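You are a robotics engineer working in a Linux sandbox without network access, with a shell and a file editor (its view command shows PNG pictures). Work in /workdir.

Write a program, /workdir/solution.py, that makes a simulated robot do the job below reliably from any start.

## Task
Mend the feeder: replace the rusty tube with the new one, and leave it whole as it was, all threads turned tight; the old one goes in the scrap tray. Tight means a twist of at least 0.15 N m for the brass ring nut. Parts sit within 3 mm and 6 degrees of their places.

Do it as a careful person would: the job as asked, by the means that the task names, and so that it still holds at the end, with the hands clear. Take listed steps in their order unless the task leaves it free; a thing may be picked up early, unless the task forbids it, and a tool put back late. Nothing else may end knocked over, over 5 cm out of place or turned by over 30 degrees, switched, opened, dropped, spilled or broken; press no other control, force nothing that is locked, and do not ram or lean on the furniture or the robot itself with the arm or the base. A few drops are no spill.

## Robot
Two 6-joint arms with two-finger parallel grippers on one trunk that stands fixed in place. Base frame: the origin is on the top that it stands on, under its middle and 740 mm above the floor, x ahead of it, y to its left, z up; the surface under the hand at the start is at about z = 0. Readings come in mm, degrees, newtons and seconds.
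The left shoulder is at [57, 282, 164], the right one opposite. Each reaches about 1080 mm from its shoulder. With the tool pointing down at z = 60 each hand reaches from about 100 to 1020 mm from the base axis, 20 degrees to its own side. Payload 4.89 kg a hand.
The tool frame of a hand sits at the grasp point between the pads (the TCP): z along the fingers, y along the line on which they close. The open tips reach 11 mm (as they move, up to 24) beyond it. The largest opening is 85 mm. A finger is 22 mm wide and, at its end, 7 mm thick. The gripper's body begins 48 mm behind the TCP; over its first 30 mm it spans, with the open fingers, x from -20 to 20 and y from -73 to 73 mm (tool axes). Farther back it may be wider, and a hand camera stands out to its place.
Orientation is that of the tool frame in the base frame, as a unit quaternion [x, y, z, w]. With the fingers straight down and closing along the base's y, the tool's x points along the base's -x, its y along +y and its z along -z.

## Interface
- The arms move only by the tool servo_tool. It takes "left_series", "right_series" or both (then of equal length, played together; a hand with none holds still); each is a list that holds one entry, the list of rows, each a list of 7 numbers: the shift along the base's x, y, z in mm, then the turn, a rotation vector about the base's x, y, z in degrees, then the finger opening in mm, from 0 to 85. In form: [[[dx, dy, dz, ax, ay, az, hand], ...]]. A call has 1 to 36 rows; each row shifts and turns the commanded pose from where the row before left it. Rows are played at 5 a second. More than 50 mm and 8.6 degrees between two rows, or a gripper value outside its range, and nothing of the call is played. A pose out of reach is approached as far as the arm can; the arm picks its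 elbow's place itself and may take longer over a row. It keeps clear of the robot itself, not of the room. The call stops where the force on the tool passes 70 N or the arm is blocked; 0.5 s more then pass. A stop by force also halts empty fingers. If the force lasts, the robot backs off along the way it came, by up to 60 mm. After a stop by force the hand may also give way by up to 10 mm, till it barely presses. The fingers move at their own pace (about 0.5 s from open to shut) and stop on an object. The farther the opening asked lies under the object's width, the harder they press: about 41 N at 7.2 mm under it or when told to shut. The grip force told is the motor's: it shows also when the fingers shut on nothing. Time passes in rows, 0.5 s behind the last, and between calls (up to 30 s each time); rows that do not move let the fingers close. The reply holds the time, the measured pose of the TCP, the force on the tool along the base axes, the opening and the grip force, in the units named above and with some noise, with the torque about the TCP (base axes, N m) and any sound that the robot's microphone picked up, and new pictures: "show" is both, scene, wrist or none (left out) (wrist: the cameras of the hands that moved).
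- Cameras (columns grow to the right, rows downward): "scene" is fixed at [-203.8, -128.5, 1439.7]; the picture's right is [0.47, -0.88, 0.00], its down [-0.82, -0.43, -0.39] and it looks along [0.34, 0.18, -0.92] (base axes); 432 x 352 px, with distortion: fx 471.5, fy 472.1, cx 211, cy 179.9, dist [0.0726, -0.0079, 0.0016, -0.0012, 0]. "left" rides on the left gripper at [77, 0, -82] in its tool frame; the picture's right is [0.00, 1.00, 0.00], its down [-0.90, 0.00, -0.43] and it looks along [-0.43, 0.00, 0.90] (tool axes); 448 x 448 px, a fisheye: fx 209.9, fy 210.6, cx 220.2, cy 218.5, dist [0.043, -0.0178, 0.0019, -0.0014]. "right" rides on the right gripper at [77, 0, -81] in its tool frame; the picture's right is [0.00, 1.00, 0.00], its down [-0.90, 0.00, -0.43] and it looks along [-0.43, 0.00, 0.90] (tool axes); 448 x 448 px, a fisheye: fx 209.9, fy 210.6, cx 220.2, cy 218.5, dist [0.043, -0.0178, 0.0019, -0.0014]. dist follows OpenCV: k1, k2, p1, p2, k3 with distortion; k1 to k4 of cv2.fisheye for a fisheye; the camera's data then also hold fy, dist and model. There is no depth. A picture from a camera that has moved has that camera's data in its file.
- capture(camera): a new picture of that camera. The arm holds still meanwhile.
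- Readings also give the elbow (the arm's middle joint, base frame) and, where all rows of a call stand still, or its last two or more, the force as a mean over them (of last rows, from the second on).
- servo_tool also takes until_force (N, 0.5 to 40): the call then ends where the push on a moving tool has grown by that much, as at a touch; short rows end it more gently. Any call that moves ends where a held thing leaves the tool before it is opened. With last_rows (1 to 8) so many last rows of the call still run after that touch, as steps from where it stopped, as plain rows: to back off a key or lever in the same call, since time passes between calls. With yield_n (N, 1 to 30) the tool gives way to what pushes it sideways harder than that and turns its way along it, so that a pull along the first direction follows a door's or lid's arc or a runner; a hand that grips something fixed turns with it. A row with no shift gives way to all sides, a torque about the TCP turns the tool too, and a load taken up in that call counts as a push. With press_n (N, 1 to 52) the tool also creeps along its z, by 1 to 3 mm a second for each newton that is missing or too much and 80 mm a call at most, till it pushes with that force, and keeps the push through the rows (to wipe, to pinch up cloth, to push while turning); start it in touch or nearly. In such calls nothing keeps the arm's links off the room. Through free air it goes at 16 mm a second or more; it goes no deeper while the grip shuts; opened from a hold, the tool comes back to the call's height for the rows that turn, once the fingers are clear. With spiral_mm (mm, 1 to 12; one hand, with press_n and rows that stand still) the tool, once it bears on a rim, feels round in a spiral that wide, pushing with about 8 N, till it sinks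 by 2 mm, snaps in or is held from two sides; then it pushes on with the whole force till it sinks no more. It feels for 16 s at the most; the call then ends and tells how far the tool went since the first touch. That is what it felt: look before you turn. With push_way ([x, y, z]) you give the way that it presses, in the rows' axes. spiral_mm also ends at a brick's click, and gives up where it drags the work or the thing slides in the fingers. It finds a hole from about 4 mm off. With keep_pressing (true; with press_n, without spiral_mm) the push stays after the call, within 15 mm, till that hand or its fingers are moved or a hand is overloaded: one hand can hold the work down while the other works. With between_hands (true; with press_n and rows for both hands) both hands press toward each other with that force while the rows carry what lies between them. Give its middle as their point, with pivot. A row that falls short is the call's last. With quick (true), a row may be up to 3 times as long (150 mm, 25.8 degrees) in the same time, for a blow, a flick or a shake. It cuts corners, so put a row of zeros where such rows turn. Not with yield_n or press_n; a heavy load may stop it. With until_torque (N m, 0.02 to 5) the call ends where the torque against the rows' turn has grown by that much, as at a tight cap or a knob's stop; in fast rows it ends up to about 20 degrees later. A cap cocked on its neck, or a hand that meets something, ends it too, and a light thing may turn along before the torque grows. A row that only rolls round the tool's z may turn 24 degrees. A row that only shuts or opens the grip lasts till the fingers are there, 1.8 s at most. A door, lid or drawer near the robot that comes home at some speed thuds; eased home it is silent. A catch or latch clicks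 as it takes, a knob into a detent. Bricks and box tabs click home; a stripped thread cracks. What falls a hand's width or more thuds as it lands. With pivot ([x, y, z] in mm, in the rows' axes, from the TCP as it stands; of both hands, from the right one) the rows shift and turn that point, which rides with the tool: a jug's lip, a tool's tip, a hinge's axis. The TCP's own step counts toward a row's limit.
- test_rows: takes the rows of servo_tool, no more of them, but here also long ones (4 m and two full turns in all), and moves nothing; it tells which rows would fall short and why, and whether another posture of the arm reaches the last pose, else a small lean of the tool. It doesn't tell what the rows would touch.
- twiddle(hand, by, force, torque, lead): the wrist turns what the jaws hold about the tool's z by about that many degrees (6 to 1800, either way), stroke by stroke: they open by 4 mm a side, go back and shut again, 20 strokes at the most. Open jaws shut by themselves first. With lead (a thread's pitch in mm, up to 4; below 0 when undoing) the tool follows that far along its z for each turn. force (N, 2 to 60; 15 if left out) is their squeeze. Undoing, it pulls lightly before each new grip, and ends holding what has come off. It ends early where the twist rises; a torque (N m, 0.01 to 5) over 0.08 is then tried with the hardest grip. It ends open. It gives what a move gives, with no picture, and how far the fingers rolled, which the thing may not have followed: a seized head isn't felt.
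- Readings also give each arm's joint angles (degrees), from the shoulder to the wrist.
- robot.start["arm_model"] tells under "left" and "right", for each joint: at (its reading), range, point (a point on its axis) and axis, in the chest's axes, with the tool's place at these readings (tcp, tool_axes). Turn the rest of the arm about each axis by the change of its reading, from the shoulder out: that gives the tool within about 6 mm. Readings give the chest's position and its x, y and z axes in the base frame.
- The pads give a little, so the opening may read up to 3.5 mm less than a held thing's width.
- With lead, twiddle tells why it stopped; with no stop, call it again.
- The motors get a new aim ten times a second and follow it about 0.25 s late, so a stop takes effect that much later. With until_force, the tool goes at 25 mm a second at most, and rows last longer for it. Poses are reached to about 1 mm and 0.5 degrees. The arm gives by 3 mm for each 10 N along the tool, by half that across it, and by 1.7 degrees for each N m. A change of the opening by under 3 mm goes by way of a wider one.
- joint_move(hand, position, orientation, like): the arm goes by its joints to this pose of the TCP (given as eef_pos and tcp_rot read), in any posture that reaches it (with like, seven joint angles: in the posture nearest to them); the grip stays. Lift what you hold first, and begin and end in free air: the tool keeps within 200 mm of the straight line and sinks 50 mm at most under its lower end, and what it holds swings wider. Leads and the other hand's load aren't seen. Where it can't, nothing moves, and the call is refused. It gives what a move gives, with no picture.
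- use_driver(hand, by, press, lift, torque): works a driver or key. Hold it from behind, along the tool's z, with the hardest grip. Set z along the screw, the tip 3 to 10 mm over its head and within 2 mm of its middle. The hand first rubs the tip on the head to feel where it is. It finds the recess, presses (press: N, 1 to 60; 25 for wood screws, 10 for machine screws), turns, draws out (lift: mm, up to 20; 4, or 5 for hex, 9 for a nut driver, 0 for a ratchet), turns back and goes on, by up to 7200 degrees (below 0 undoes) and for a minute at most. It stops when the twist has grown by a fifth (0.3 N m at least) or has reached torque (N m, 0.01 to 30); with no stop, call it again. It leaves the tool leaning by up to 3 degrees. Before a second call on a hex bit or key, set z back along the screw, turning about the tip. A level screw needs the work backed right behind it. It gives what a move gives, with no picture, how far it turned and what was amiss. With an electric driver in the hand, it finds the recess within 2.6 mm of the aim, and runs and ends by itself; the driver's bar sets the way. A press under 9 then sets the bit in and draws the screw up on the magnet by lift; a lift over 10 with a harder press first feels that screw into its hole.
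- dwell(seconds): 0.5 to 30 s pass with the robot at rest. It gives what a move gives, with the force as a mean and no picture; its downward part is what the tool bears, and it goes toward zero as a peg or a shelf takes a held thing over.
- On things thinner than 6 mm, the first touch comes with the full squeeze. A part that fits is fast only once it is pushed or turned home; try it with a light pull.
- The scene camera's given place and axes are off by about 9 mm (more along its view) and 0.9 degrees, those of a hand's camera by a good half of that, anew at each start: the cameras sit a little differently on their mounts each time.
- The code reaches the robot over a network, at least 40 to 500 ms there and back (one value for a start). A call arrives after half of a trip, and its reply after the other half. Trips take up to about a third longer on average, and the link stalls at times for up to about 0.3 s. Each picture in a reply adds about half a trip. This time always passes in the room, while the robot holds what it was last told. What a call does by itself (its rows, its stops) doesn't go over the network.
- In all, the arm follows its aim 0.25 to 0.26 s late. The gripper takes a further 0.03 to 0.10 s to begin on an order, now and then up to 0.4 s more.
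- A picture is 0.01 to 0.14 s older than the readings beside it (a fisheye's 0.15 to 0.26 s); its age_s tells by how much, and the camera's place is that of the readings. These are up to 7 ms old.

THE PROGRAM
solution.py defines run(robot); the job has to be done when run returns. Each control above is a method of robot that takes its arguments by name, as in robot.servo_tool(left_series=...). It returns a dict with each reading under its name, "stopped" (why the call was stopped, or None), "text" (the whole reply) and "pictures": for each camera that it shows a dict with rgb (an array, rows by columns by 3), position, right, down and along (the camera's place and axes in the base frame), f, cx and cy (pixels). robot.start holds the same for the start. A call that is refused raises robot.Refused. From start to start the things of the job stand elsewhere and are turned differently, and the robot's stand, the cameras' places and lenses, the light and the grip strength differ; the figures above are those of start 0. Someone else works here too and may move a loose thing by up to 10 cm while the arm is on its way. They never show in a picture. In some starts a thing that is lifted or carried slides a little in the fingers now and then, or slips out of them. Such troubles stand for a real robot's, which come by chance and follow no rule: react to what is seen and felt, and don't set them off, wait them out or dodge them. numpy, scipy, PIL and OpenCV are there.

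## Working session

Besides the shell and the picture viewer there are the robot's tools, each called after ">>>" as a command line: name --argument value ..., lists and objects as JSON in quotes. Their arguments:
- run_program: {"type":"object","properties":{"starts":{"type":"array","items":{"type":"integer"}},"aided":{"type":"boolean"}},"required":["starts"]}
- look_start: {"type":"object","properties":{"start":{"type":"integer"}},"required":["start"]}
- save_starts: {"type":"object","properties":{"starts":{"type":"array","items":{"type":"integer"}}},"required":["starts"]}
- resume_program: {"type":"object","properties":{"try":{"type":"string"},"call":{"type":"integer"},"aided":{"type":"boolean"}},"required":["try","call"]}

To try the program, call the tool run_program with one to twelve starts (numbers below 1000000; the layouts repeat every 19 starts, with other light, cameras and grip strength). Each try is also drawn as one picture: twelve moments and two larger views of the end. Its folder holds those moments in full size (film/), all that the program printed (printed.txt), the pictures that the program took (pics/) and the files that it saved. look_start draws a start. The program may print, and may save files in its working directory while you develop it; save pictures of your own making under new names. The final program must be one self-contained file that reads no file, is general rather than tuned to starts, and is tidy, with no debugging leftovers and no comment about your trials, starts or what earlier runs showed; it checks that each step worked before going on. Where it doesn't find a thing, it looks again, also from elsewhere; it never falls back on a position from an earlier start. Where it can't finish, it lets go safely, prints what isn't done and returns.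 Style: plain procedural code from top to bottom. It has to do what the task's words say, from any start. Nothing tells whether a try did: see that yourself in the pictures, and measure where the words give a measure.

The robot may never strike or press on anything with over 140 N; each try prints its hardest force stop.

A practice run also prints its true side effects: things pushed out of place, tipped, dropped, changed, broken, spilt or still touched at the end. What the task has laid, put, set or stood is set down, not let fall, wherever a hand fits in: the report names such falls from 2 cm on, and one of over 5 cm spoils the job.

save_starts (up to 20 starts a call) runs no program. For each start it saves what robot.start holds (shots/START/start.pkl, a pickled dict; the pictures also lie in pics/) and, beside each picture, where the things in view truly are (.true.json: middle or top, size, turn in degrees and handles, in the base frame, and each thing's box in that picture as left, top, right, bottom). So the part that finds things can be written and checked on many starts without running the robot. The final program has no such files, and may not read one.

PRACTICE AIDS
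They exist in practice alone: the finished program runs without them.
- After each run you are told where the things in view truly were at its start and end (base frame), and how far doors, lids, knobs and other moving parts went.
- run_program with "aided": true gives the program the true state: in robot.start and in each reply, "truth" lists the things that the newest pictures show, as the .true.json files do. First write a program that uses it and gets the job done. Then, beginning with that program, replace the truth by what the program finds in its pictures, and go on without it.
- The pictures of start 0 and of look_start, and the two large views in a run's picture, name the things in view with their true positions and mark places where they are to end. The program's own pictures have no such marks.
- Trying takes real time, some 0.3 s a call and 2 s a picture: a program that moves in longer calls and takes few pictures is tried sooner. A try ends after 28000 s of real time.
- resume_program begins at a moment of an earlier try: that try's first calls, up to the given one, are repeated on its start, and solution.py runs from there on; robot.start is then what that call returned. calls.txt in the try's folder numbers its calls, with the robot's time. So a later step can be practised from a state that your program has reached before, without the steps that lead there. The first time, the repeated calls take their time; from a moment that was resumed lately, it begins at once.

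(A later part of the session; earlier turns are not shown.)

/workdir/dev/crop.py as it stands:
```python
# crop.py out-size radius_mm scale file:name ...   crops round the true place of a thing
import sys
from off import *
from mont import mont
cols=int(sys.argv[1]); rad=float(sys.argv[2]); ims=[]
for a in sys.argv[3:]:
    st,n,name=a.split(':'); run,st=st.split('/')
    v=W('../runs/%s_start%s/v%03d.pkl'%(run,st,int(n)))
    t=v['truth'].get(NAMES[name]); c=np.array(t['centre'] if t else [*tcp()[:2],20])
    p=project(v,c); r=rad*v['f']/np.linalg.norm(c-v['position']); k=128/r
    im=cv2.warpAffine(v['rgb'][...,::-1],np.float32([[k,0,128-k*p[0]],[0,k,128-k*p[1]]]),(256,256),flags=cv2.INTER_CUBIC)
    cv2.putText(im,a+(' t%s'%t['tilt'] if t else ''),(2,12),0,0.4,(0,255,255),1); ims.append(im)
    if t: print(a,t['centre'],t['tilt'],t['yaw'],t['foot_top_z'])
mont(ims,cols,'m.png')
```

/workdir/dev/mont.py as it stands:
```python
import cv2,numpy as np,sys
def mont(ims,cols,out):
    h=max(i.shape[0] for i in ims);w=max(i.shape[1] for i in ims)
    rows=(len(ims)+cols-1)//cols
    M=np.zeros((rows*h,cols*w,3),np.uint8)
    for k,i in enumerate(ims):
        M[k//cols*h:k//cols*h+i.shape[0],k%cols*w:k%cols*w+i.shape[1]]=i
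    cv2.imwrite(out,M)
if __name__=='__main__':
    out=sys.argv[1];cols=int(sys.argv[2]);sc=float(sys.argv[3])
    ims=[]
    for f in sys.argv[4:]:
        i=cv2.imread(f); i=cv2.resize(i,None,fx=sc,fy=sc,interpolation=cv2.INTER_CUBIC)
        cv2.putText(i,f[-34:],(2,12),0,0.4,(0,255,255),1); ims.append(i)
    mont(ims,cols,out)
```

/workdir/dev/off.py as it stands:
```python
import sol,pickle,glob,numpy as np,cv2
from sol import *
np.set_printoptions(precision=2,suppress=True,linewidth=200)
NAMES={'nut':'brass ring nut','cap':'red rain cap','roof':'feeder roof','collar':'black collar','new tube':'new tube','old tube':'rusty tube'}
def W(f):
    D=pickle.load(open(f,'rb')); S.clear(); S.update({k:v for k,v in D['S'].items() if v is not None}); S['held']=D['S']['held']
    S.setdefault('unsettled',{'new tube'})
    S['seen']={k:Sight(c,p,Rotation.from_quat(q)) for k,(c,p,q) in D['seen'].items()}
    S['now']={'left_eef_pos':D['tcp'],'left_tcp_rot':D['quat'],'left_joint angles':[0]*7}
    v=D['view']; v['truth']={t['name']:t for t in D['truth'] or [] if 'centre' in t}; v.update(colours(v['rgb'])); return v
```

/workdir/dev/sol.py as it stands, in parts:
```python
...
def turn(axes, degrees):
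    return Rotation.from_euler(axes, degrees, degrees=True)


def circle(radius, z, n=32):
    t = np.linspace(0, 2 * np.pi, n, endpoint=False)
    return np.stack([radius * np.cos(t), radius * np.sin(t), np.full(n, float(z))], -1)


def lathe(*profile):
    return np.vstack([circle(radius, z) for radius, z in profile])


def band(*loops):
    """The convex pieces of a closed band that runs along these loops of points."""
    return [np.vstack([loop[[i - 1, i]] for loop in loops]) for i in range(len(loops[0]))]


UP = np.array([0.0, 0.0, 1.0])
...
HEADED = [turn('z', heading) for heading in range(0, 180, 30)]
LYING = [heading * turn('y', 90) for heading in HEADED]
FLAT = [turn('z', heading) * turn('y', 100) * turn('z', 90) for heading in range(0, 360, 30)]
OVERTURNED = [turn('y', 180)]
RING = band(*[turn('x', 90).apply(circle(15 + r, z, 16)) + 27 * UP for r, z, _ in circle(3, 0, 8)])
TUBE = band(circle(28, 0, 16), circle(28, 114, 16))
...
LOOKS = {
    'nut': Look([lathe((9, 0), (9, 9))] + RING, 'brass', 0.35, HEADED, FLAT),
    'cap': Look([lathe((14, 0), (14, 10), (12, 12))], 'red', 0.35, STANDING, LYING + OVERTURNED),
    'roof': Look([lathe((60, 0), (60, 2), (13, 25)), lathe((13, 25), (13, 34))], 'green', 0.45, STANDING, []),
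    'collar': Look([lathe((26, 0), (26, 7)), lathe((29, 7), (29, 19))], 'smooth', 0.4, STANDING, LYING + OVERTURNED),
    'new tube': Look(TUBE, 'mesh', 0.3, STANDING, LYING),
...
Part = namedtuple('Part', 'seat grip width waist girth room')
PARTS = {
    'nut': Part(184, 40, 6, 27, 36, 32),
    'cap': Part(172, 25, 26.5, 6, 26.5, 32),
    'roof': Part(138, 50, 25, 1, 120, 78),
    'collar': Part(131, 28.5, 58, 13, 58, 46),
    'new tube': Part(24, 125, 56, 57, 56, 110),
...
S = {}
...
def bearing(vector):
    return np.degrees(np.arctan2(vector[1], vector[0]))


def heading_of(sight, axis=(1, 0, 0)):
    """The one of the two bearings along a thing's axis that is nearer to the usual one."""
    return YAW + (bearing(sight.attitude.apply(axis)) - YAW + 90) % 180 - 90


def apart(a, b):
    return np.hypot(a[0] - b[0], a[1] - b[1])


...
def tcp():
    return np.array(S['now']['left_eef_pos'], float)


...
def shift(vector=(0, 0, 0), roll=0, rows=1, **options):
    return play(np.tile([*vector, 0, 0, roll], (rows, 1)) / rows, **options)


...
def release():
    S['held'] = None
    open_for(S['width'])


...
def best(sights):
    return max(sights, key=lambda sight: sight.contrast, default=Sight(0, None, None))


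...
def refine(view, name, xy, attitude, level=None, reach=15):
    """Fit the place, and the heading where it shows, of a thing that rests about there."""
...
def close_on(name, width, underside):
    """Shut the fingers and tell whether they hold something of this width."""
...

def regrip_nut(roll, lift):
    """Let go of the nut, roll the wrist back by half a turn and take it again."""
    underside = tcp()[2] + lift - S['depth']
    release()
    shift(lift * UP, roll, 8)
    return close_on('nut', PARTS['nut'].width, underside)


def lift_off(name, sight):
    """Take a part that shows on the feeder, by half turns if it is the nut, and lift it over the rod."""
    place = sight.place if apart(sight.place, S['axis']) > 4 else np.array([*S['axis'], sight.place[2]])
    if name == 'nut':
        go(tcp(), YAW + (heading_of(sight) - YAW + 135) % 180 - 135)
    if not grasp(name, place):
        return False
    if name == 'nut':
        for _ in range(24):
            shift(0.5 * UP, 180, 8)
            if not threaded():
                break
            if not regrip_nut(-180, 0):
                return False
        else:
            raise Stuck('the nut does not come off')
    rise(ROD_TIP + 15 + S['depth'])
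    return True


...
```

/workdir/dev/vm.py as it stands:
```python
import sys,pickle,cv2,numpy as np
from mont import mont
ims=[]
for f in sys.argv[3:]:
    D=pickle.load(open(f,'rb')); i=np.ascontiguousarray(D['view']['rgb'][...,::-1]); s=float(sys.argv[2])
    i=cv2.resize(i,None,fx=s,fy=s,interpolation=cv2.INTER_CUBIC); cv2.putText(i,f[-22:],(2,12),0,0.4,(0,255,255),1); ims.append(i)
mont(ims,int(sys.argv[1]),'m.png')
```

```bash
cd /workdir/dev; python - <<'E'
s=open('sol.py').read()
old=s[s.index("def regrip_nut"):s.index("def lift_off")]
new='''def regrip_nut(roll, lift):
    """Let go of the nut, roll the wrist back by half a turn and take it again."""
    release()
    shift(lift * UP, roll, 8)
    return close_on('nut', PARTS['nut'].width, tcp()[2] - S['depth'])


'''
s=s.replace(old,new); open('sol.py','w').write(s)
E
for n in 5 13 14; do echo == $n; grep -v "  test\|rod tip\|heading_for" ../runs/013_start$n/log.txt | grep -n "Slipped\|DROP" | head; done; grep -v "  test\|rod tip\|heading_for" ../runs/013_start5/log.txt | tail -n 45 | cut -c1-190
```

```text
== 5
33: 181 c118 put_down ((475 -25.2)) RAISED Slipped() | p (387.5 69.8 246.9) y90 F (-0.3 -0.2 0.1) T -0.02 g 46.6
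34: 181 c118 take_off (nut) RAISED Slipped() | p (387.5 69.8 246.9) y90 F (-0.3 -0.2 0.1) T -0.02 g 46.6
== 13
34: 176 c120 DROP ['nut', 'off', 20] | p (224.8 19.1 243.4) y269 F (-0.2 0.5 -0.6) T -0.02 g 5.8
36: 181 c122 put_down ((474.9 -75.1)) RAISED Slipped() | p (253.1 18.7 243.3) y237 F (-0.4 0.1 -0.6) T 0 g 45.6
37: 181 c122 take_off (nut) RAISED Slipped() | p (253.1 18.7 243.3) y237 F (-0.4 0.1 -0.6) T 0 g 45.6
90: 386 c294 DROP ['collar', 'on', 40] | p (386.1 19.3 238.5) y90 F (-0.5 -0.1 -0.1) T 0.03 g 58.1
92: 391 c296 feel_for_rod (collar 90) RAISED Slipped() | p (240.9 19.2 236.1) y90 F (0 0.3 -0.4) T 0 g 81.9
93: 391 c296 put_on (collar) RAISED Slipped() | p (240.9 19.2 236.1) y90 F (0 0.3 -0.4) T 0 g 81.9
188: 710 c579 DROP ['cap', 'on', 110] | p (384 20.8 230.6) y90 F (0.2 0.3 0.4) T 0.03 g 26.8
190: 714 c581 feel_for_rod (cap 90) RAISED Slipped() | p (324.4 20.8 231.9) y90 F (1.6 -0.1 -0.3) T 0.01 g 50.5
191: 714 c581 put_on (cap) RAISED Slipped() | p (324.4 20.8 231.9) y90 F (1.6 -0.1 -0.3) T 0.01 g 50.5
== 14
66: 368 c218 DROP ['old tube', 'off', 80] | p (225.8 20.6 334) y90 F (-0.4 0 -1) T -0.01 g 54.3
68: 373 c220 put_down ((224.6 -156.5 16) (90 90 50 130 10 170 220 270)) RAISED Slipped() | p (324.6 21.5 333.1) y90 F (0.3 -0.2 0) T -0.02 g 79.5
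69: 373 c220 scrap (old tube) RAISED Slipped() | p (324.6 21.5 333.1) y90 F (0.3 -0.2 0) T -0.02 g 79.5
93: 488 c301 DROP ['new tube', 'on', 110] | p (383.6 20.3 334.9) y90 F (-0.7 0.4 -1.1) T -0.04 g 55.9
95: 493 c303 put_on (new tube) RAISED Slipped() | p (324.9 20.4 335) y90 F (0.2 0.3 0.4) T -0.01 g 80.2
159: 753 c489 DROP ['nut', 'on', 30] | p (384.2 22.8 247.7) y90 F (-0.5 0.4 -0.4) T 0.01 g 6.2
161: 759 c491 feel_for_rod (nut 270) RAISED Slipped() | p (244 20 247.9) y90 F (-0.1 1 -0.6) T -0.02 g 45.5
162: 759 c491 screw_on (nut) RAISED Slipped() | p (244 20 247.9) y90 F (-0.1 1 -0.6) T -0.02 g 45.5
 651 c515 scan (view44 nut (374.5 404.9 18.5) 130) -> <0.51 (391.1 387.7 12) h103 u1.0> | p (374.5 405 259.4) y90 F (-1.2 0.5 0.3) T -0.03 g 60.1
 651 c515 find (nut) -> <0.51 (391.1 387.7 12) h103 u1.0> | p (374.5 405 259.4) y90 F (-1.2 0.5 0.3) T -0.03 g 60.1
 657 c521   refine view45 nut <0.45 (391.5 385.9 12) h98 u1.0> | p (393.4 388.6 99.1) y103 F (-0.4 0.3 -0.1) T 0.01 g 46.1
 661 c524 lower (52 4 5) -> False | p (388.5 384.8 51.9) y104 F (0.6 0.6 -0.4) T -0.01 g 46.1
 665 c528 close_on (nut 6 12) -> False | p (392.3 385.9 53.8) y104 F (-0.4 1 0.3) T -0.04 g 45.9
 669 c533 scan (view46 nut (391.1 387.7 34.5) 130) -> <0.54 (398.8 391.2 22.4) h155 u-0.2> | p (392.7 387 256.5) y90 F (-0.1 -0.8 0.2) T 0 g 45.9
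 669 c533 find (nut) -> <0.54 (398.8 391.2 22.4) h155 u-0.2> | p (392.7 387 256.5) y90 F (-0.1 -0.8 0.2) T 0 g 45.9
 686 c546 close_on (nut 36 12) -> True | p (374.7 402.4 37.2) y155 F (-0.5 0.3 -0.1) T -0.02 g 33.5
 686 c546 grasp_tumbled (nut <0.54 (398.8 391.2 22.4) h155 u-0.2> 155) -> True | p (374.7 402.4 37.2) y155 F (-0.5 0.3 -0.1) T -0.02 g 33.5
 695 c553 lower (45.2 3 5) -> False | p (374.8 409.9 44) y90 F (-0.6 0.2 -1) T 0.03 g 33.5
 696 c554 lower (22.2 2.5 2) -> True | p (374.1 409.9 37.3) y90 F (-0.4 -0.5 -0.4) T -0.01 g 33.5
 699 c556 put_down ((374.4 410) (90)) -> True | p (372.2 409.4 82.9) y90 F (0.2 0.4 0.2) T -0.03 g 60.3
 699 c556 stand_up (nut <0.54 (398.8 391.2 22.4) h155 u-0.2>) -> None | p (372.2 409.4 82.9) y90 F (0.2 0.4 0.2) T -0.03 g 60.3
 702 c560 scan (view47 nut (374.4 410 34.5) 130) -> <0.49 (374.1 389.8 12) h87 u1.0> | p (375.1 412.5 257.1) y90 F (0.5 -0.3 -0.6) T -0.02 g 60.3
 702 c560 find (nut) -> <0.49 (374.1 389.8 12) h87 u1.0> | p (375.1 412.5 257.1) y90 F (0.5 -0.3 -0.6) T -0.02 g 60.3
 708 c567   refine view48 nut <0.48 (373.8 387.7 12) h84 u1.0> | p (375.6 388.2 99.3) y87 F (-0.7 -0.4 -0.2) T 0.01 g 46.4
 712 c570 lower (52 4 5) -> False | p (373.2 389 52.6) y87 F (0.7 -0.3 0.6) T 0.02 g 46.4
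 717 c575 close_on (nut 6 12) -> False | p (374 387.7 53.6) y87 F (-0.1 -0.1 1.1) T -0.03 g 46.1
 721 c580 scan (view49 nut (374.1 389.8 34.5) 130) -> <0.50 (380.3 394.8 12) h90 u1.0> | p (373.5 390.8 261.6) y90 F (0.8 0.6 0.1) T -0.03 g 46.1
 721 c580 find (nut) -> <0.50 (380.3 394.8 12) h90 u1.0> | p (373.5 390.8 261.6) y90 F (0.8 0.6 0.1) T -0.03 g 46.1
 726 c585   refine view50 nut <0.45 (380.2 392.8 12) h90 u1.0> | p (380.4 395.6 95.4) y90 F (-0.8 -0.4 -0.1) T 0.02 g 46.1
 729 c588 lower (52 4 5) -> False | p (381.7 392.4 53.9) y90 F (0.5 -0.2 0.2) T -0.01 g 46.1
 732 c591 close_on (nut 6 12) -> False | p (380.2 392.9 53) y90 F (1 0.3 -0.1) T 0 g 46.1
 736 c596 scan (view51 nut (380.3 394.8 34.5) 130) -> <0.50 (379 397.6 12) h72 u1.0> | p (381.3 396.8 261.1) y90 F (-1.5 -0.2 0.3) T 0 g 46.1
 736 c596 find (nut) -> <0.50 (379 397.6 12) h72 u1.0> | p (381.3 396.8 261.1) y90 F (-1.5 -0.2 0.3) T 0 g 46.1
 742 c602   refine view52 nut <0.48 (378.7 396.5 12) h70 u1.0> | p (381 396 98.1) y72 F (0 0.4 0.3) T 0.03 g 46.1
 746 c605 lower (52 4 5) -> False | p (378.5 396.5 52.2) y72 F (0.9 -0.8 -0.1) T 0.03 g 46.1
 749 c607 close_on (nut 6 12) -> False | p (378.6 396.2 53.7) y72 F (-0.2 -0.6 -0.6) T 0 g 46.0
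 755 c614 scan (view53 nut (379 397.6 34.5) 130) -> <0.52 (379.6 402.2 12) h94 u1.0> | p (379 397.8 259.1) y90 F (-0.1 -0.1 -0.4) T -0.02 g 46.0
 755 c614 find (nut) -> <0.52 (379.6 402.2 12) h94 u1.0> | p (379 397.8 259.1) y90 F (-0.1 -0.1 -0.4) T -0.02 g 46.0
 760 c619   refine view54 nut <0.49 (378.8 400.4 12) h91 u1.0> | p (378 400.7 96.7) y94 F (0.6 0.6 0.1) T -0.01 g 46.0
 764 c622 lower (52 4 5) -> False | p (378.9 400.7 51.2) y94 F (0 -0.1 -0.5) T 0.03 g 46.0
 767 c624 close_on (nut 6 12) -> False | p (379.3 400.5 53.5) y94 F (-0.1 0.4 -0.6) T 0.01 g 45.8
 771 c629 scan (view55 nut (379.6 402.2 34.5) 130) -> <0.50 (381.8 405.9 12) h63 u1.0> | p (378.8 402.1 259.6) y90 F (0.2 0.4 0.6) T -0.01 g 45.8
 771 c629 find (nut) -> <0.50 (381.8 405.9 12) h63 u1.0> | p (378.8 402.1 259.6) y90 F (0.2 0.4 0.6) T -0.01 g 45.8
 777 c635   refine view56 nut <0.48 (380.5 403.6 12) h63 u1.0> | p (381 405.7 94.8) y63 F (-0.6 0.3 0.4) T 0 g 45.8
 780 c638 lower (52 4 5) -> False | p (380.7 402.9 53.9) y62 F (0.1 0.1 0) T 0.01 g 45.8
 784 c641 close_on (nut 6 12) -> False | p (380.8 403.9 55) y63 F (0.3 0.7 0.4) T 0 g 45.7
 790 c648 scan (view57 nut (381.8 405.9 34.5) 130) -> <0.50 (380.8 400.1 22.4) h88 u-0.2> | p (382.2 406.4 260.2) y90 F (0.2 -0.7 1.2) T -0.01 g 45.7
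 790 c648 find (nut) -> <0.50 (380.8 400.1 22.4) h88 u-0.2> | p (382.2 406.4 260.2) y90 F (0.2 -0.7 1.2) T -0.01 g 45.7
 803 c655 close_on (nut 36 12) -> False | p (382.1 433.4 40.3) y89 F (0.4 0.5 -0.4) T -0.03 g 59.6
 804 c656 grasp_tumbled (nut <0.50 (380.8 400.1 22.4) h88 u-0.2> 88.5 35) -> False | p (381.8 471 96.7) y89 F (0.6 0 -0.6) T 0.01 g 59.6
 804 c656 stand_up (nut <0.50 (380.8 400.1 22.4) h88 u-0.2>) -> None | p (381.8 471 96.7) y89 F (0.6 0 -0.6) T 0.01 g 59.6
 804 c656 pick_up (nut) RAISED Stuck('the nut cannot be picked up') | p (381.8 471 96.7) y89 F (0.6 0 -0.6) T 0.01 g 59.6
 804 c656 screw_on (nut) RAISED Stuck('the nut cannot be picked up') | p (381.8 471 96.7) y89 F (0.6 0 -0.6) T 0.01 g 59.6
```

```bash
cd /workdir/dev; python crop.py 4 45 013/5:44:nut 013/5:45:nut 013/5:46:nut 013/5:47:nut 013/5:48:nut 013/5:50:nut 013/5:52:nut 013/5:57:nut
```

```text
013/5:44:nut [391.0, 404.0, 19.0] 101 -178.0 [4.0, 33.0]
013/5:45:nut [391.0, 404.0, 19.0] 101 -178.0 [4.0, 33.0]
013/5:46:nut [379.0, 400.0, 19.0] 101 -116.0 [4.0, 33.0]
013/5:47:nut [374.0, 405.0, 19.0] 101 179.0 [4.0, 33.0]
013/5:48:nut [374.0, 405.0, 19.0] 101 179.0 [4.0, 33.0]
013/5:50:nut [377.0, 410.0, 19.0] 101 -166.0 [4.0, 33.0]
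013/5:52:nut [376.0, 412.0, 19.0] 101 -167.0 [4.0, 33.0]
013/5:57:nut [381.0, 422.0, 19.0] 101 -180.0 [4.0, 33.0]
```

View /workdir/dev/m.png

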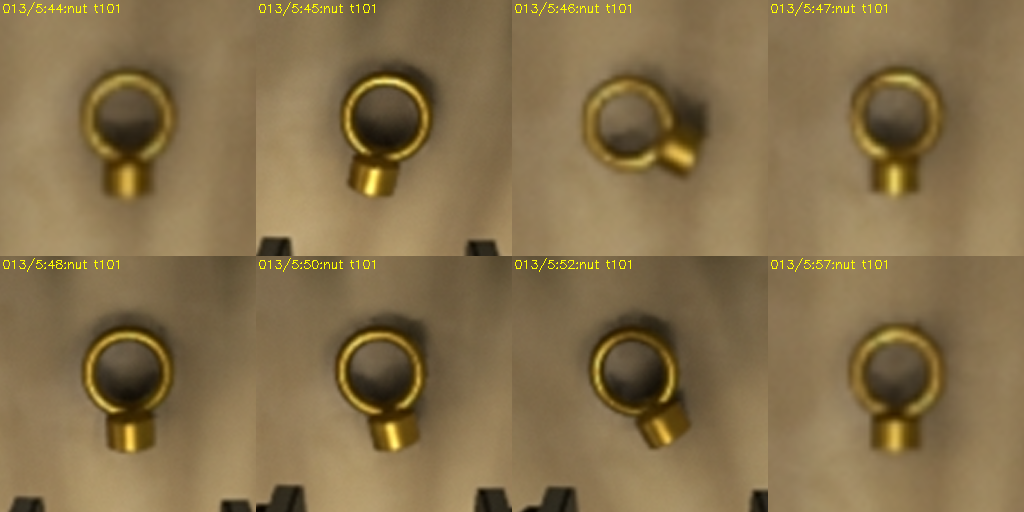

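```bash
cd /workdir/dev; cat > t10.py <<'E'
from off import *
import sol, itertools
def setnut(R,w,c,br,bh):
    ring=band(*[turn('x', 90).apply(circle(R + r, z, 16)) + c * UP for r, z, _ in circle(w, 0, 8)])
    sol.LOOKS['nut']=sol.LOOKS['nut']._replace(pieces=[lathe((br,0),(br,bh))]+ring)
fs=['../runs/013_start5/v%03d.pkl'%n for n in (44,45,46,48,50,52,57)]
def score(p,show=False):
    setnut(*p); out=[]
    for f,v,s in VS:
        S.clear(); S.update(s); t=v['truth'][NAMES['nut']]; xy=np.array(t['centre'][:2])
        fl=best(refine(v,'nut',xy,a,None,8) for a in (FLAT if show else [turn('z',t['yaw']-90)*FLAT[0]]))
        out.append(fl.contrast)
        if show:
            up=best(refine(v,'nut',xy,a,None,25) for a in HEADED)
            print(f[-8:],'flat %.2f up %.2f'%(fl.contrast,up.contrast), fl.place+fl.attitude.apply(22.5*UP), t['centre'], bearing(fl.attitude.apply(UP)), t['yaw']-90)
    return np.mean(out)
VS=[]
for f in fs:
    v=W(f); VS.append((f,v,dict(S)))
p=[14,2.2,28.5,8.5,12]
print(score([15,3,27,9,9]),score(p))
for it in range(2):
  for k,d in enumerate((0.5,0.3,1,0.5,1)):
    c=[p[:k]+[p[k]+j*d]+p[k+1:] for j in (-1,0,1)]; sc=[score(x) for x in c]; p=c[int(np.argmax(sc))]
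  print(p,max(sc))
score(p,True)
E
python t10.py
```

```text
0.5679225155285427 0.6466411437307086
[13.5, 2.5, 27.5, 8.5, 13] 0.702870854309627
[13.5, 2.8, 27.5, 8.5, 14] 0.7236903309822083
v044.pkl flat 0.64 up 0.54 [391.   403.85  18.89] [391.0, 404.0, 19.0] 90.0 -268.0
v045.pkl flat 0.76 up 0.50 [391.03 403.54  18.89] [391.0, 404.0, 19.0] 90.0 -268.0
v046.pkl flat 0.60 up 0.55 [379.18 400.39  18.89] [379.0, 400.0, 19.0] 153.5 -206.0
v048.pkl flat 0.81 up 0.54 [374.12 405.    18.89] [374.0, 405.0, 19.0] 90.0 89.0
v050.pkl flat 0.80 up 0.50 [376.71 410.19  18.89] [377.0, 410.0, 19.0] 103.5 -256.0
v052.pkl flat 0.83 up 0.52 [376.1  412.66  18.89] [376.0, 412.0, 19.0] 102.0 -257.0
v057.pkl flat 0.62 up 0.52 [381.42 421.91  18.89] [381.0, 422.0, 19.0] 87.0 -270.0
```

```bash
cd /workdir/dev; for n in 15 12 1; do echo == $n; grep -v "  test\|rod tip\|heading_for" ../runs/013_start$n/log.txt | grep -A200 DROP | grep -v "lower\|weight" | cut -c1-150 | sed 's/ F (.*//' | tail -n 26; done
```

```text
== 15
 434 c297   refine view28 collar <0.39 (317.9 19.3 12) h0 u1.0> | p (319.1 18.8 84.8) y10
 438 c301 scan (view29 collar (318.6 19.6 20.2) 130) -> <0.79 (318.6 19.6 12) h0 u1.0> | p (317.7 19.7 261.3) y10
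 438 c301 find (collar) -> <0.79 (318.6 19.6 12) h0 u1.0> | p (317.7 19.7 261.3) y10
 443 c306   refine view30 collar <0.45 (318 19.3 12) h0 u1.0> | p (318.9 19.2 85.1) y10
 451 c312 close_on (collar 58 12) -> True | p (318.3 19.6 42) y10
 451 c312 pick_up (collar) -> None | p (318.3 19.6 42) y10
 462 c318   refine view31 hole <1.19 (223.7 21.6 232.2) h90 u1.0> | p (223.9 20.3 243.4) y90
 462 c318 offset_in_hand (collar) -> (1.41 -0.15 -0) | p (223.9 20.3 243.4) y90
 468 c322 feel_for_rod (collar 90) -> True | p (224 18.6 216.6) y90
 477 c328 on_feeder (collar) -> <0.66 (223.7 19.4 131) h0 u1.0> | p (224.5 20.2 230.5) y90
 477 c328 put_on (collar) -> True | p (224.5 20.2 230.5) y90
 491 c341 on_feeder (roof) -> None | p (225.4 19.9 231.2) y115
 497 c346 scan (view36 roof (340 100) 360 None) -> <0.58 (408.2 2.12 12) h0 u1.0> | p (329.6 99.9 399.8) y90
 502 c351 scan (view37 roof (408.2 2.12 29.2) 130) -> <0.43 (407.5 22.6 12) h0 u1.0> | p (407.3 2.4 259.4) y90
 508 c356 scan (view38 roof (340 -180) 360 None) -> <0.60 (406.6 27.6 12) h0 u1.0> | p (330.7 -179.5 399.6) y90
 514 c361 scan (view39 roof (406.6 27.6 29.2) 130) -> <0.42 (407.2 20.2 12) h0 u1.0> | p (406.5 29.7 258.5) y90
 519 c366 scan (view40 roof (340 0) 360 None) -> <0.57 (404 17.8 12) h0 u1.0> | p (451.1 0.5 399.7) y90
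 524 c371 scan (view41 roof (404 17.8 29.2) 130) -> <0.42 (407.4 21.5 12) h0 u1.0> | p (404.8 17.6 259.3) y90
 531 c376 scan (view42 roof (340 280) 360 None) -> <0.69 (409.4 -2.01 12) h0 u1.0> | p (330.4 279.1 400.1) y90
 537 c381 scan (view43 roof (409.4 -2.01 29.2) 130) -> <0.42 (407.2 22.7 12) h0 u1.0> | p (407.8 -0.9 261.5) y90
 543 c386 scan (view44 roof (340 -80) 360 None) -> <0.63 (416 19.8 12) h0 u1.0> | p (190.3 -80.4 399.5) y90
 549 c391 scan (view45 roof (416 19.8 29.2) 130) -> <0.43 (407.2 20.5 12) h0 u1.0> | p (417 19.5 259.9) y90
 557 c396 scan (view46 roof (340 480) 360 None) -> <0.36 (533.4 229.9 12) h0 u1.0> | p (360.3 479.5 400.4) y90
 557 c396 find (roof) RAISED Stuck('the roof is nowhere to be seen') | p (360.3 479.5 400.4) y90
 557 c396 pick_up (roof) RAISED Stuck('the roof is nowhere to be seen') | p (360.3 479.5 400.4) y90
 557 c396 put_on (roof) RAISED Stuck('the roof is nowhere to be seen') | p (360.3 479.5 400.4) y90
== 12
 485 c340 scan (view36 old tube (295.2 8.4 40) 130) -> <0.26 (317.1 20.9 12) h0 u1.0> | p (294.4 8.7 261) y10
 485 c340 find (old tube) -> <0.26 (317.1 20.9 12) h0 u1.0> | p (294.4 8.7 261) y10
 491 c346   refine view37 old tube <0.16 (330 22.7 12) h0 u1.0> | p (315.8 20 180.5) y10
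 494 c350 scan (view38 old tube (317.1 20.9 69) 130) -> <0.28 (252.3 -23.3 40) h34 u0.0> | p (315.5 20.6 258.3) y10
 494 c350 find (old tube) -> <0.28 (252.3 -23.3 40) h34 u0.0> | p (315.5 20.6 258.3) y10
 510 c358 grasp_tumbled (old tube <0.28 (252.3 -23.3 40) h34 u0.0> 214) -> False | p (299.5 8.5 118.8) y214
 520 c364 scan (view39 old tube (299.5 8.6 40) 130) -> <0.26 (317.2 20.8 12) h0 u1.0> | p (299.9 8.6 260.7) y10
 520 c364 find (old tube) -> <0.26 (317.2 20.8 12) h0 u1.0> | p (299.9 8.6 260.7) y10
 526 c370   refine view40 old tube <0.16 (331.8 26.9 12) h0 u1.0> | p (315.6 20.8 178.4) y10
 529 c374 scan (view41 old tube (317.2 20.8 69) 130) -> <0.23 (249.9 -20.6 40) h32 u0.0> | p (317.4 20.8 260.7) y10
 537 c379 scan (view42 old tube (340 100) 360 None) -> <0.15 (324.3 39.9 12) h0 u1.0> | p (330.2 100.7 400) y90
 543 c383 scan (view43 old tube (340 -180) 360 None) -> <0.20 (317.8 20.4 12) h0 u1.0> | p (330.2 -179.5 399.9) y90
 549 c387 scan (view44 old tube (340 0) 360 None) -> <0.25 (313.2 20.2 12) h0 u1.0> | p (450.8 0.1 399.2) y90
 556 c391 scan (view45 old tube (340 280) 360 None) -> <0.22 (155.8 -115.3 40) h68 u0.0> | p (329.8 280.2 399.9) y90
 563 c395 scan (view46 old tube (340 -80) 360 None) -> <0.38 (319.8 20.4 12) h0 u1.0> | p (191 -80.7 400) y90
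 570 c400 scan (view47 old tube (319.8 20.4 69) 130) -> <0.29 (247.8 -24.6 40) h33 u0.0> | p (321.1 22.6 261.9) y10
 570 c400 find (old tube) -> <0.29 (247.8 -24.6 40) h33 u0.0> | p (321.1 22.6 261.9) y10
 581 c407 grasp_tumbled (old tube <0.29 (247.8 -24.6 40) h33 u0.0> 33) -> False | p (294.6 9.4 119.2) y33
 586 c413 scan (view48 old tube (295.6 6.5 40) 130) -> <0.25 (317.2 21.2 12) h0 u1.0> | p (295.1 5.7 260) y10
 586 c413 find (old tube) -> <0.25 (317.2 21.2 12) h0 u1.0> | p (295.1 5.7 260) y10
 592 c419   refine view49 old tube <0.16 (331 23.3 12) h0 u1.0> | p (315.6 20.2 179) y10
 596 c423 scan (view50 old tube (317.2 21.2 69) 130) -> <0.29 (245.3 -23.3 40) h31 u0.0> | p (319.7 21.7 259.9) y10
 596 c423 find (old tube) -> <0.29 (245.3 -23.3 40) h31 u0.0> | p (319.7 21.7 259.9) y10
 606 c430 grasp_tumbled (old tube <0.29 (245.3 -23.3 40) h31 u0.0> 31.5) -> False | p (293.4 8.2 118.4) y32
 606 c430 pick_up (old tube) RAISED Stuck('the old tube cannot be picked up') | p (293.4 8.2 118.4) y32
 606 c430 scrap (old tube) RAISED Stuck('the old tube cannot be picked up') | p (293.4 8.2 118.4) y32
== 1
 507 c351 scan (view27 new tube (463.3 -35.4 40) 130) -> <0.80 (407.3 -47.5 40) h12 u0.0> | p (463.5 -35.6 260) y90
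 507 c351 find (new tube) -> <0.80 (407.3 -47.5 40) h12 u0.0> | p (463.5 -35.6 260) y90
 519 c358 grasp_tumbled (new tube <0.80 (407.3 -47.5 40) h12 u0.0> 12) -> False | p (462 -37 116.8) y13
 519 c358 stand_up (new tube <0.80 (407.3 -47.5 40) h12 u0.0>) -> None | p (462 -37 116.8) y13
 526 c364 scan (view28 new tube (463 -35.7 40) 130) -> <0.80 (407.4 -47 40) h12 u0.0> | p (462.9 -35.6 260.6) y90
 526 c364 find (new tube) -> <0.80 (407.4 -47 40) h12 u0.0> | p (462.9 -35.6 260.6) y90
 537 c371 grasp_tumbled (new tube <0.80 (407.4 -47 40) h12 u0.0> 12) -> False | p (463.7 -34.8 117.8) y12
 537 c371 stand_up (new tube <0.80 (407.4 -47 40) h12 u0.0>) -> None | p (463.7 -34.8 117.8) y12
 544 c377 scan (view29 new tube (463.1 -35.1 40) 130) -> <0.78 (407.4 -47 40) h12 u0.0> | p (463.5 -34.7 259.7) y90
 544 c377 find (new tube) -> <0.78 (407.4 -47 40) h12 u0.0> | p (463.5 -34.7 259.7) y90
 555 c384 grasp_tumbled (new tube <0.78 (407.4 -47 40) h12 u0.0> 12) -> False | p (463 -35.7 117.4) y12
 555 c384 stand_up (new tube <0.78 (407.4 -47 40) h12 u0.0>) -> None | p (463 -35.7 117.4) y12
 562 c390 scan (view30 new tube (463.1 -35.1 40) 130) -> <0.79 (407.2 -47.1 40) h12 u0.0> | p (462.9 -34.7 260.6) y90
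 562 c390 find (new tube) -> <0.79 (407.2 -47.1 40) h12 u0.0> | p (462.9 -34.7 260.6) y90
 573 c397 grasp_tumbled (new tube <0.79 (407.2 -47.1 40) h12 u0.0> 12) -> False | p (463.5 -33.3 116.2) y12
 573 c397 stand_up (new tube <0.79 (407.2 -47.1 40) h12 u0.0>) -> None | p (463.5 -33.3 116.2) y12
 580 c403 scan (view31 new tube (462.9 -35.2 40) 130) -> <0.80 (407.5 -47.3 40) h12 u0.0> | p (463.3 -35.4 260.2) y90
 580 c403 find (new tube) -> <0.80 (407.5 -47.3 40) h12 u0.0> | p (463.3 -35.4 260.2) y90
 592 c410 grasp_tumbled (new tube <0.80 (407.5 -47.3 40) h12 u0.0> 12) -> False | p (462.4 -37.1 116) y12
 592 c410 stand_up (new tube <0.80 (407.5 -47.3 40) h12 u0.0>) -> None | p (462.4 -37.1 116) y12
 599 c416 scan (view32 new tube (463.2 -35.4 40) 130) -> <0.79 (407.6 -47.1 40) h12 u0.0> | p (462.7 -35.1 260.4) y89
 599 c416 find (new tube) -> <0.79 (407.6 -47.1 40) h12 u0.0> | p (462.7 -35.1 260.4) y89
 610 c423 grasp_tumbled (new tube <0.79 (407.6 -47.1 40) h12 u0.0> 12) -> False | p (464.2 -34.9 117.9) y12
 610 c423 stand_up (new tube <0.79 (407.6 -47.1 40) h12 u0.0>) -> None | p (464.2 -34.9 117.9) y12
 610 c423 pick_up (new tube) RAISED Stuck('the new tube cannot be picked up') | p (464.2 -34.9 117.9) y12
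 610 c423 put_on (new tube) RAISED Stuck('the new tube cannot be picked up') | p (464.2 -34.9 117.9) y12
```

```bash
cd /workdir/dev; python vm.py 3 1 ../runs/013_start15/v037.pkl ../runs/013_start15/v040.pkl ../runs/013_start15/v030.pkl ../runs/013_start12/v036.pkl ../runs/013_start12/v037.pkl ../runs/013_start12/v046.pkl; python - <<'E'
from off import *
v=W('../runs/013_start15/v037.pkl'); print(v['truth']['feeder roof'])
E
ls ../runs/013_start0/ | grep -v pkl; ls ../runs/013_start0/film
```

```text
{'name': 'feeder roof', 'centre': [404.0, 18.0, 29.0], 'size': [120.0, 117.0, 34.0], 'yaw': -90.0, 'tilt': 180, 'foot_top_z': [12.0, 46.0]}
calls.txt
film
film.png
log.txt
pics
printed.txt
solution.py
00_0s.png
01_33s.png
02_56s.png
03_72s.png
04_94s.png
05_119s.png
06_150s.png
07_187s.png
08_233s.png
09_274s.png
10_342s.png
11_415s.png
```

View /workdir/dev/m.png

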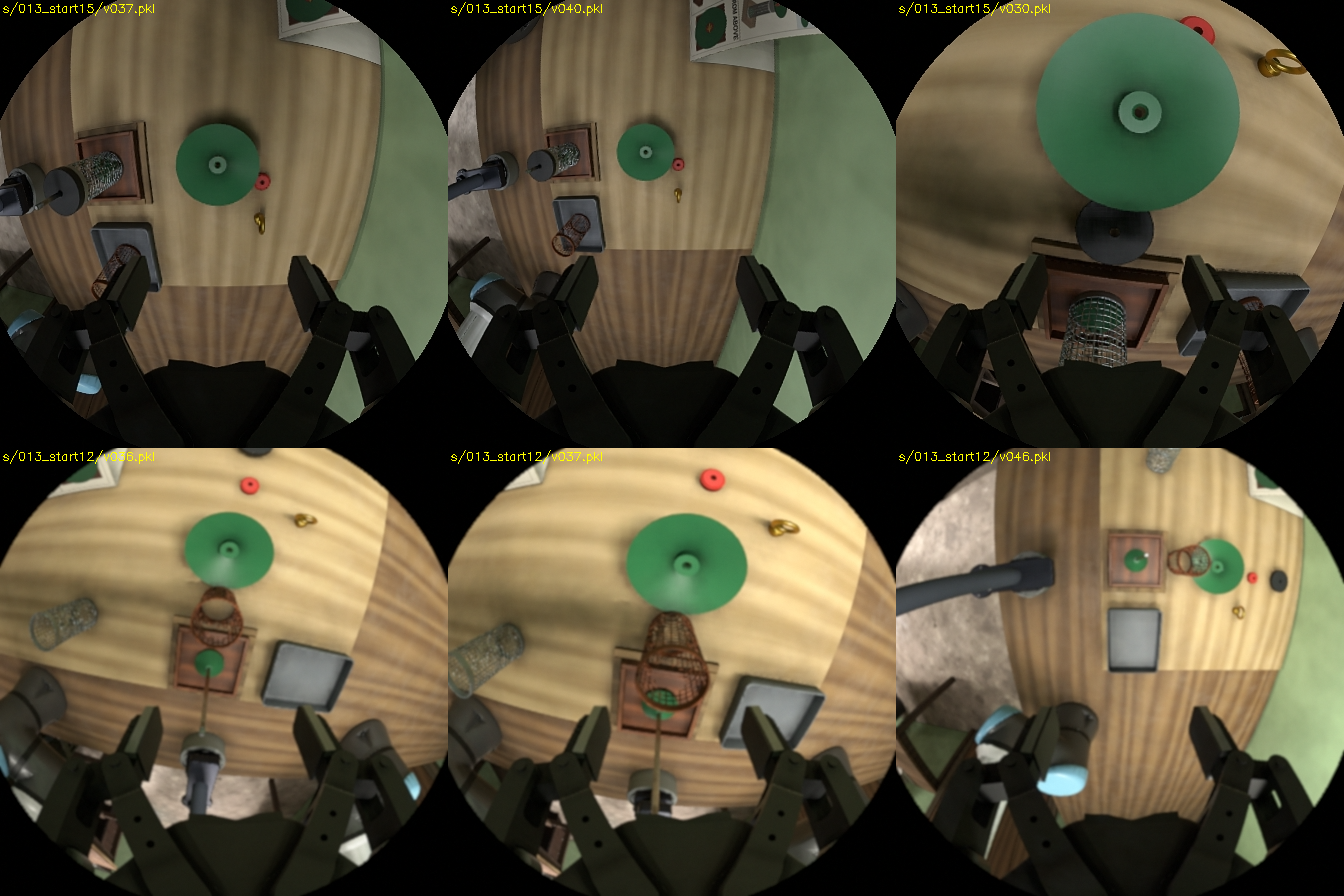

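```bash
cd /workdir/runs; ls | tr '\n' ' '; echo; for d in 0[01]*_start*; do [ -f $d/log.txt ] && ! grep -q DROP $d/log.txt && grep -H "RAISED Slipped" $d/log.txt | cut -c1-150 | sed 's/ F (.*//'; done; grep -l "left the\|has left\|leaves" */printed.txt | head -20
```

```text
002_start11 003_start0 004_start0 005_start0 006_start0 006_start11 006_start5 007_start0 007_start14 007_start5 007_start9 008_start0 009_start0 010_start20 010_start21 010_start22 010_start23 010_start25 010_start27 010_start29 010_start30 010_start32 010_start34 010_start36 010_start49 011_start1 011_start10 011_start11 011_start12 011_start2 011_start3 011_start4 011_start5 011_start6 011_start7 011_start8 011_start9 012_start9 013_start0 013_start1 013_start10 013_start11 013_start12 013_start13 013_start14 013_start15 013_start2 013_start3 013_start5 013_start9 
011_start6/log.txt: 268 c209 put_down ((224.9 -155.9 16)) RAISED Slipped() | p (224.2 -157.5 334) y90
011_start7/log.txt: 180 c119 put_down ((384.5 -100.3)) RAISED Slipped() | p (385.4 -100.8 249.9) y90
013_start11/log.txt: 397 c246 put_down ((425.3 210.6) (90)) RAISED Slipped() | p (361.4 85.8 102.7) y111
013_start11/log.txt: 397 c246 stand_up (new tube <0.66 (65.5 87.7 28) h-3 u0.0>) RAISED Slipped() | p (361.4 85.8 102.7) y111
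013_start11/log.txt: 397 c246 pick_up (new tube) RAISED Slipped() | p (361.4 85.8 102.7) y111
013_start11/log.txt: 397 c246 put_on (new tube) RAISED Slipped() | p (361.4 85.8 102.7) y111
013_start11/log.txt: 473 c305 put_down ((424.9 210.5) (90)) RAISED Slipped() | p (262.3 163.3 103.8) y59
013_start11/log.txt: 473 c305 stand_up (new tube <0.77 (232.5 114.6 40) h58 u0.0>) RAISED Slipped() | p (262.3 163.3 103.8) y59
013_start11/log.txt: 473 c305 pick_up (new tube) RAISED Slipped() | p (262.3 163.3 103.8) y59
013_start11/log.txt: 473 c305 put_on (new tube) RAISED Slipped() | p (262.3 163.3 103.8) y59
013_start5/log.txt: 181 c118 put_down ((475 -25.2)) RAISED Slipped() | p (387.5 69.8 246.9) y90
013_start5/log.txt: 181 c118 take_off (nut) RAISED Slipped() | p (387.5 69.8 246.9) y90
011_start5/printed.txt
011_start6/printed.txt
011_start8/printed.txt
013_start11/printed.txt
```

View /workdir/runs/013_start0/film.png

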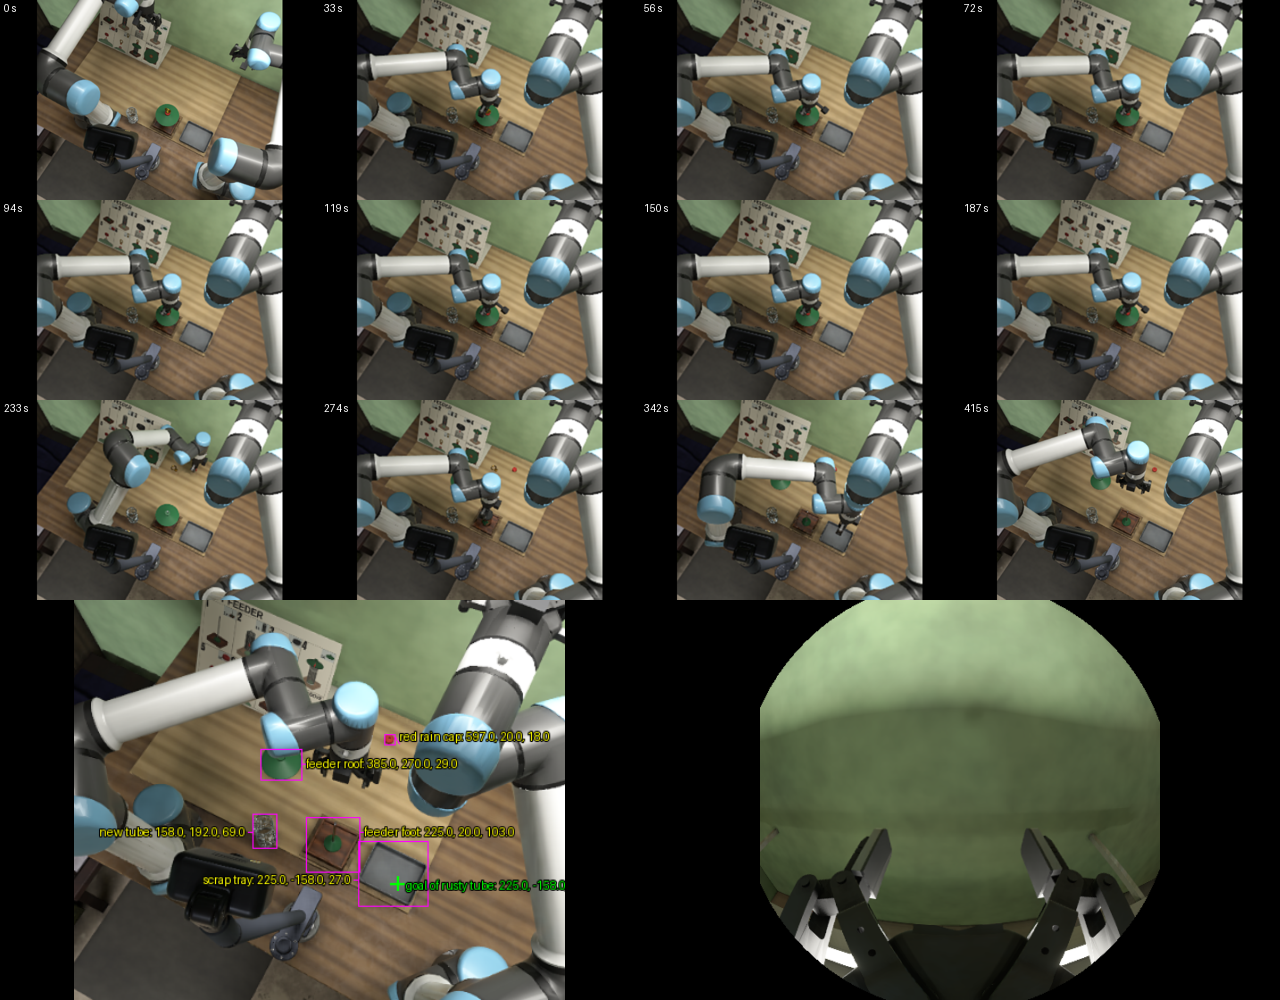

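```bash
cd /workdir/dev; grep -v "  test\|rod tip\|heading_for" ../runs/013_start0/log.txt | grep -A200 DROP | grep -v "weight" | cut -c1-150 | sed 's/ F (.*//' | tail -n 32; cat ../runs/013_start0/printed.txt | tail -n 5; python - <<'E'
from off import *
import glob
for f in sorted(glob.glob('../runs/013_start0/v*.pkl'))[-12:]:
    v=W(f); t=v['truth'].get('rusty tube'); print(f[-8:], t and (t['centre'],t['tilt']))
E
```

```text
 280 c192 close_on (collar 58 131) -> True | p (225.9 20 158.9) y90
 293 c201 lower (47.9 3 5) -> False | p (474.3 70.9 46.5) y90
 294 c202 lower (24.9 2.5 2) -> True | p (475.7 70.5 39.8) y90
 297 c204 put_down ((475.5 70.3)) -> True | p (475.1 68.9 84.9) y90
 297 c204 take_off (collar) -> True | p (475.1 68.9 84.9) y90
 303 c210 scan (view13 new tube (156.9 191.4 69) 130) -> <0.58 (157.3 191.1 12) h0 u1.0> | p (157.6 191.6 259.1) y90
 303 c210 find (new tube) -> <0.58 (157.3 191.1 12) h0 u1.0> | p (157.6 191.6 259.1) y90
 310 c216 scan (view14 tray (226.1 -156.9 36) 130) -> <0.87 (224.9 -156.9 16) h90 u1.0> | p (226.5 -157.1 259.8) y90
 310 c216 find (tray) -> <0.87 (224.9 -156.9 16) h90 u1.0> | p (226.5 -157.1 259.8) y90
 314 c220 on_feeder (old tube) -> <0.43 (225.2 19.1 24) h0 u1.0> | p (225.3 21.3 232.3) y90
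 318 c223 lower (148 4 5) -> False | p (225.3 18.8 148.3) y90
 325 c230 close_on (old tube 55 24) -> True | p (224.5 20.5 150.6) y90
 328 c232 DROP ['old tube', 'off', 60] | p (223.2 20.4 334.3) y90
 328 c233   !! None ['heard: thud'] | p (223.2 20.4 334.3) y90
 333 c234 put_down ((224.9 -156.9 16) (90 90 50 130 10 170 220 270)) RAISED Slipped() | p (294.6 21.8 332.6) y90
 333 c234 scrap (old tube) RAISED Slipped() | p (294.6 21.8 332.6) y90
 338 c239 scan (view16 new tube (157.3 191.1 69) 130) -> <0.58 (157.4 191.1 12) h0 u1.0> | p (155.9 192.6 261.8) y90
 338 c239 find (new tube) -> <0.58 (157.4 191.1 12) h0 u1.0> | p (155.9 192.6 261.8) y90
 344 c244 scan (view17 tray (224.9 -156.9 40) 130) -> <0.87 (224.8 -156.9 16) h90 u1.0> | p (224.3 -156.6 260.7) y90
 344 c244 find (tray) -> <0.87 (224.8 -156.9 16) h90 u1.0> | p (224.3 -156.6 260.7) y90
 358 c258 on_feeder (old tube) -> None | p (226.3 19 229.4) y115
 363 c263 scan (view21 old tube (340 100) 360 None) -> <0.15 (641.3 -223.8 40) h132 u0.0> | p (330.7 99.4 399.5) y90
 370 c267 scan (view22 old tube (340 -180) 360 None) -> <0.06 (205.9 39.5 40) h33 u0.0> | p (328 -179.6 398.9) y90
 377 c272 scan (view23 old tube (340 0) 360 None) -> <0.09 (204.3 -40.5 40) h114 u0.0> | p (449.8 -0.6 400.3) y90
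 383 c277 scan (view24 old tube (340 280) 360 None) -> <0.31 (261.6 -38.7 40) h146 u0.0> | p (329.9 280 400.6) y90
 390 c282 scan (view25 old tube (214 -7.2 40) 130) -> <0.09 (223.5 -50.4 40) h126 u0.0> | p (212.9 -7 261.1) y50
 396 c287 scan (view26 old tube (340 -80) 360 None) -> <0.14 (568.2 -227.3 40) h85 u0.0> | p (190.6 -80.2 400.1) y90
 403 c291 scan (view27 old tube (340 480) 360 None) -> <0.36 (247 -32.6 40) h79 u0.0> | p (359.5 479.8 399.5) y90
 412 c296 scan (view28 old tube (257.4 23.5 40) 130) -> <0.05 (145.7 -35 40) h57 u0.0> | p (256.4 22.2 261.3) y10
 412 c296 find (old tube) RAISED Stuck('the old tube is nowhere to be seen') | p (256.4 22.2 261.3) y10
 412 c296 pick_up (old tube) RAISED Stuck('the old tube is nowhere to be seen') | p (256.4 22.2 261.3) y10
 412 c296 scrap (old tube) RAISED Stuck('the old tube is nowhere to be seen') | p (256.4 22.2 261.3) y10
!! 195.5 nut None ['heard: thud']
DROP ['old tube', 'off', 60] 328.2
!! 331.7 old tube None ['heard: thud']
Stopped: the old tube is nowhere to be seen. Not done: put the old tube in the tray, put on the new tube, put on the collar, put on the roof, put on the cap, screw on the nut.
t 414.4
v017.pkl ([215.0, -1265.0, 28.0], 90)
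v018.pkl ([215.0, -1265.0, 28.0], 90)
v019.pkl ([215.0, -1265.0, 28.0], 90)
v020.pkl ([215.0, -1265.0, 28.0], 90)
v021.pkl ([215.0, -1265.0, 28.0], 90)
v022.pkl ([215.0, -1265.0, 28.0], 90)
v023.pkl ([215.0, -1265.0, 28.0], 90)
v024.pkl ([215.0, -1265.0, 28.0], 90)
v025.pkl ([215.0, -1265.0, 28.0], 90)
v026.pkl ([215.0, -1265.0, 28.0], 90)
v027.pkl ([215.0, -1265.0, 28.0], 90)
v028.pkl ([215.0, -1265.0, 28.0], 90)
```

```bash
cd /workdir/dev; python - <<'E'
s=open('sol.py').read()
s=s.replace("circle(15 + r, z, 16)) + 27 * UP","circle(13.5 + r, z, 16)) + 28 * UP").replace("[lathe((9, 0), (9, 9))] + RING","[lathe((8.5, 0), (8.5, 14))] + RING")
s=s.replace("turn('y', 100)","turn('y', 101)").replace("Part(184, 40, 6, 27, 36, 32)","Part(184, 40, 6, 28, 33, 32)")
open('sol.py','w').write(s)
E
cat > t11.py <<'E'
from off import *
import re
for st in (2,3,9,11,5,13):
    for f in sorted(glob.glob('../runs/013_start%d/v*.pkl'%st)):
        v=W(f); t=v['truth'].get(NAMES['nut'])
        if not t or t['tilt']>10 or apart(t['centre'],tcp())>15 or S['held'] or 'axis' not in S: continue
        lv=t['foot_top_z'][0] if t['centre'][2]>100 else None
        c=np.array(t['centre'][:2])
        if lv: lv=184
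        up=best(refine(v,'nut',c,a,lv,8) for a in HEADED); fl=best(refine(v,'nut',c,a,lv,25) for a in FLAT)
        print(st,f[-8:],'z%.0f'%tcp()[2],'up %.2f flat %.2f'%(up.contrast,fl.contrast),up.place[:2]-c,round(heading_of(up)),t['yaw'])
E
python t11.py; cat sol.py dbg.py > ../solution.py
```

```text
2 v006.pkl z259 up 0.68 flat 0.36 [0.21 2.3 ] 92 -90.0
2 v029.pkl z260 up 0.61 flat 0.32 [0.38 0.15] 90 90.0
2 v030.pkl z96 up 0.78 flat 0.38 [0.38 1.22] 90 90.0
3 v006.pkl z260 up 0.78 flat 0.41 [-0.22  1.7 ] 95 -90.0
3 v043.pkl z259 up 0.64 flat 0.33 [0.07 0.43] 87 90.0
3 v044.pkl z96 up 0.79 flat 0.39 [-0.07  1.6 ] 90 90.0
9 v006.pkl z260 up 0.67 flat 0.38 [-0.16  2.18] 92 -90.0
9 v029.pkl z260 up 0.55 flat 0.29 [-0.04 -0.31] 92 90.0
9 v030.pkl z96 up 0.73 flat 0.39 [0.1 0.4] 92 90.0
11 v006.pkl z260 up 0.67 flat 0.38 [-0.08  1.42] 92 -90.0
11 v043.pkl z260 up 0.58 flat 0.30 [-0.08  0.43] 88 90.0
11 v044.pkl z98 up 0.79 flat 0.40 [-0.15  0.6 ] 92 90.0
5 v006.pkl z261 up 0.66 flat 0.36 [0.12 0.98] 90 -90.0
13 v006.pkl z259 up 0.75 flat 0.40 [0.15 1.87] 88 -90.0
```

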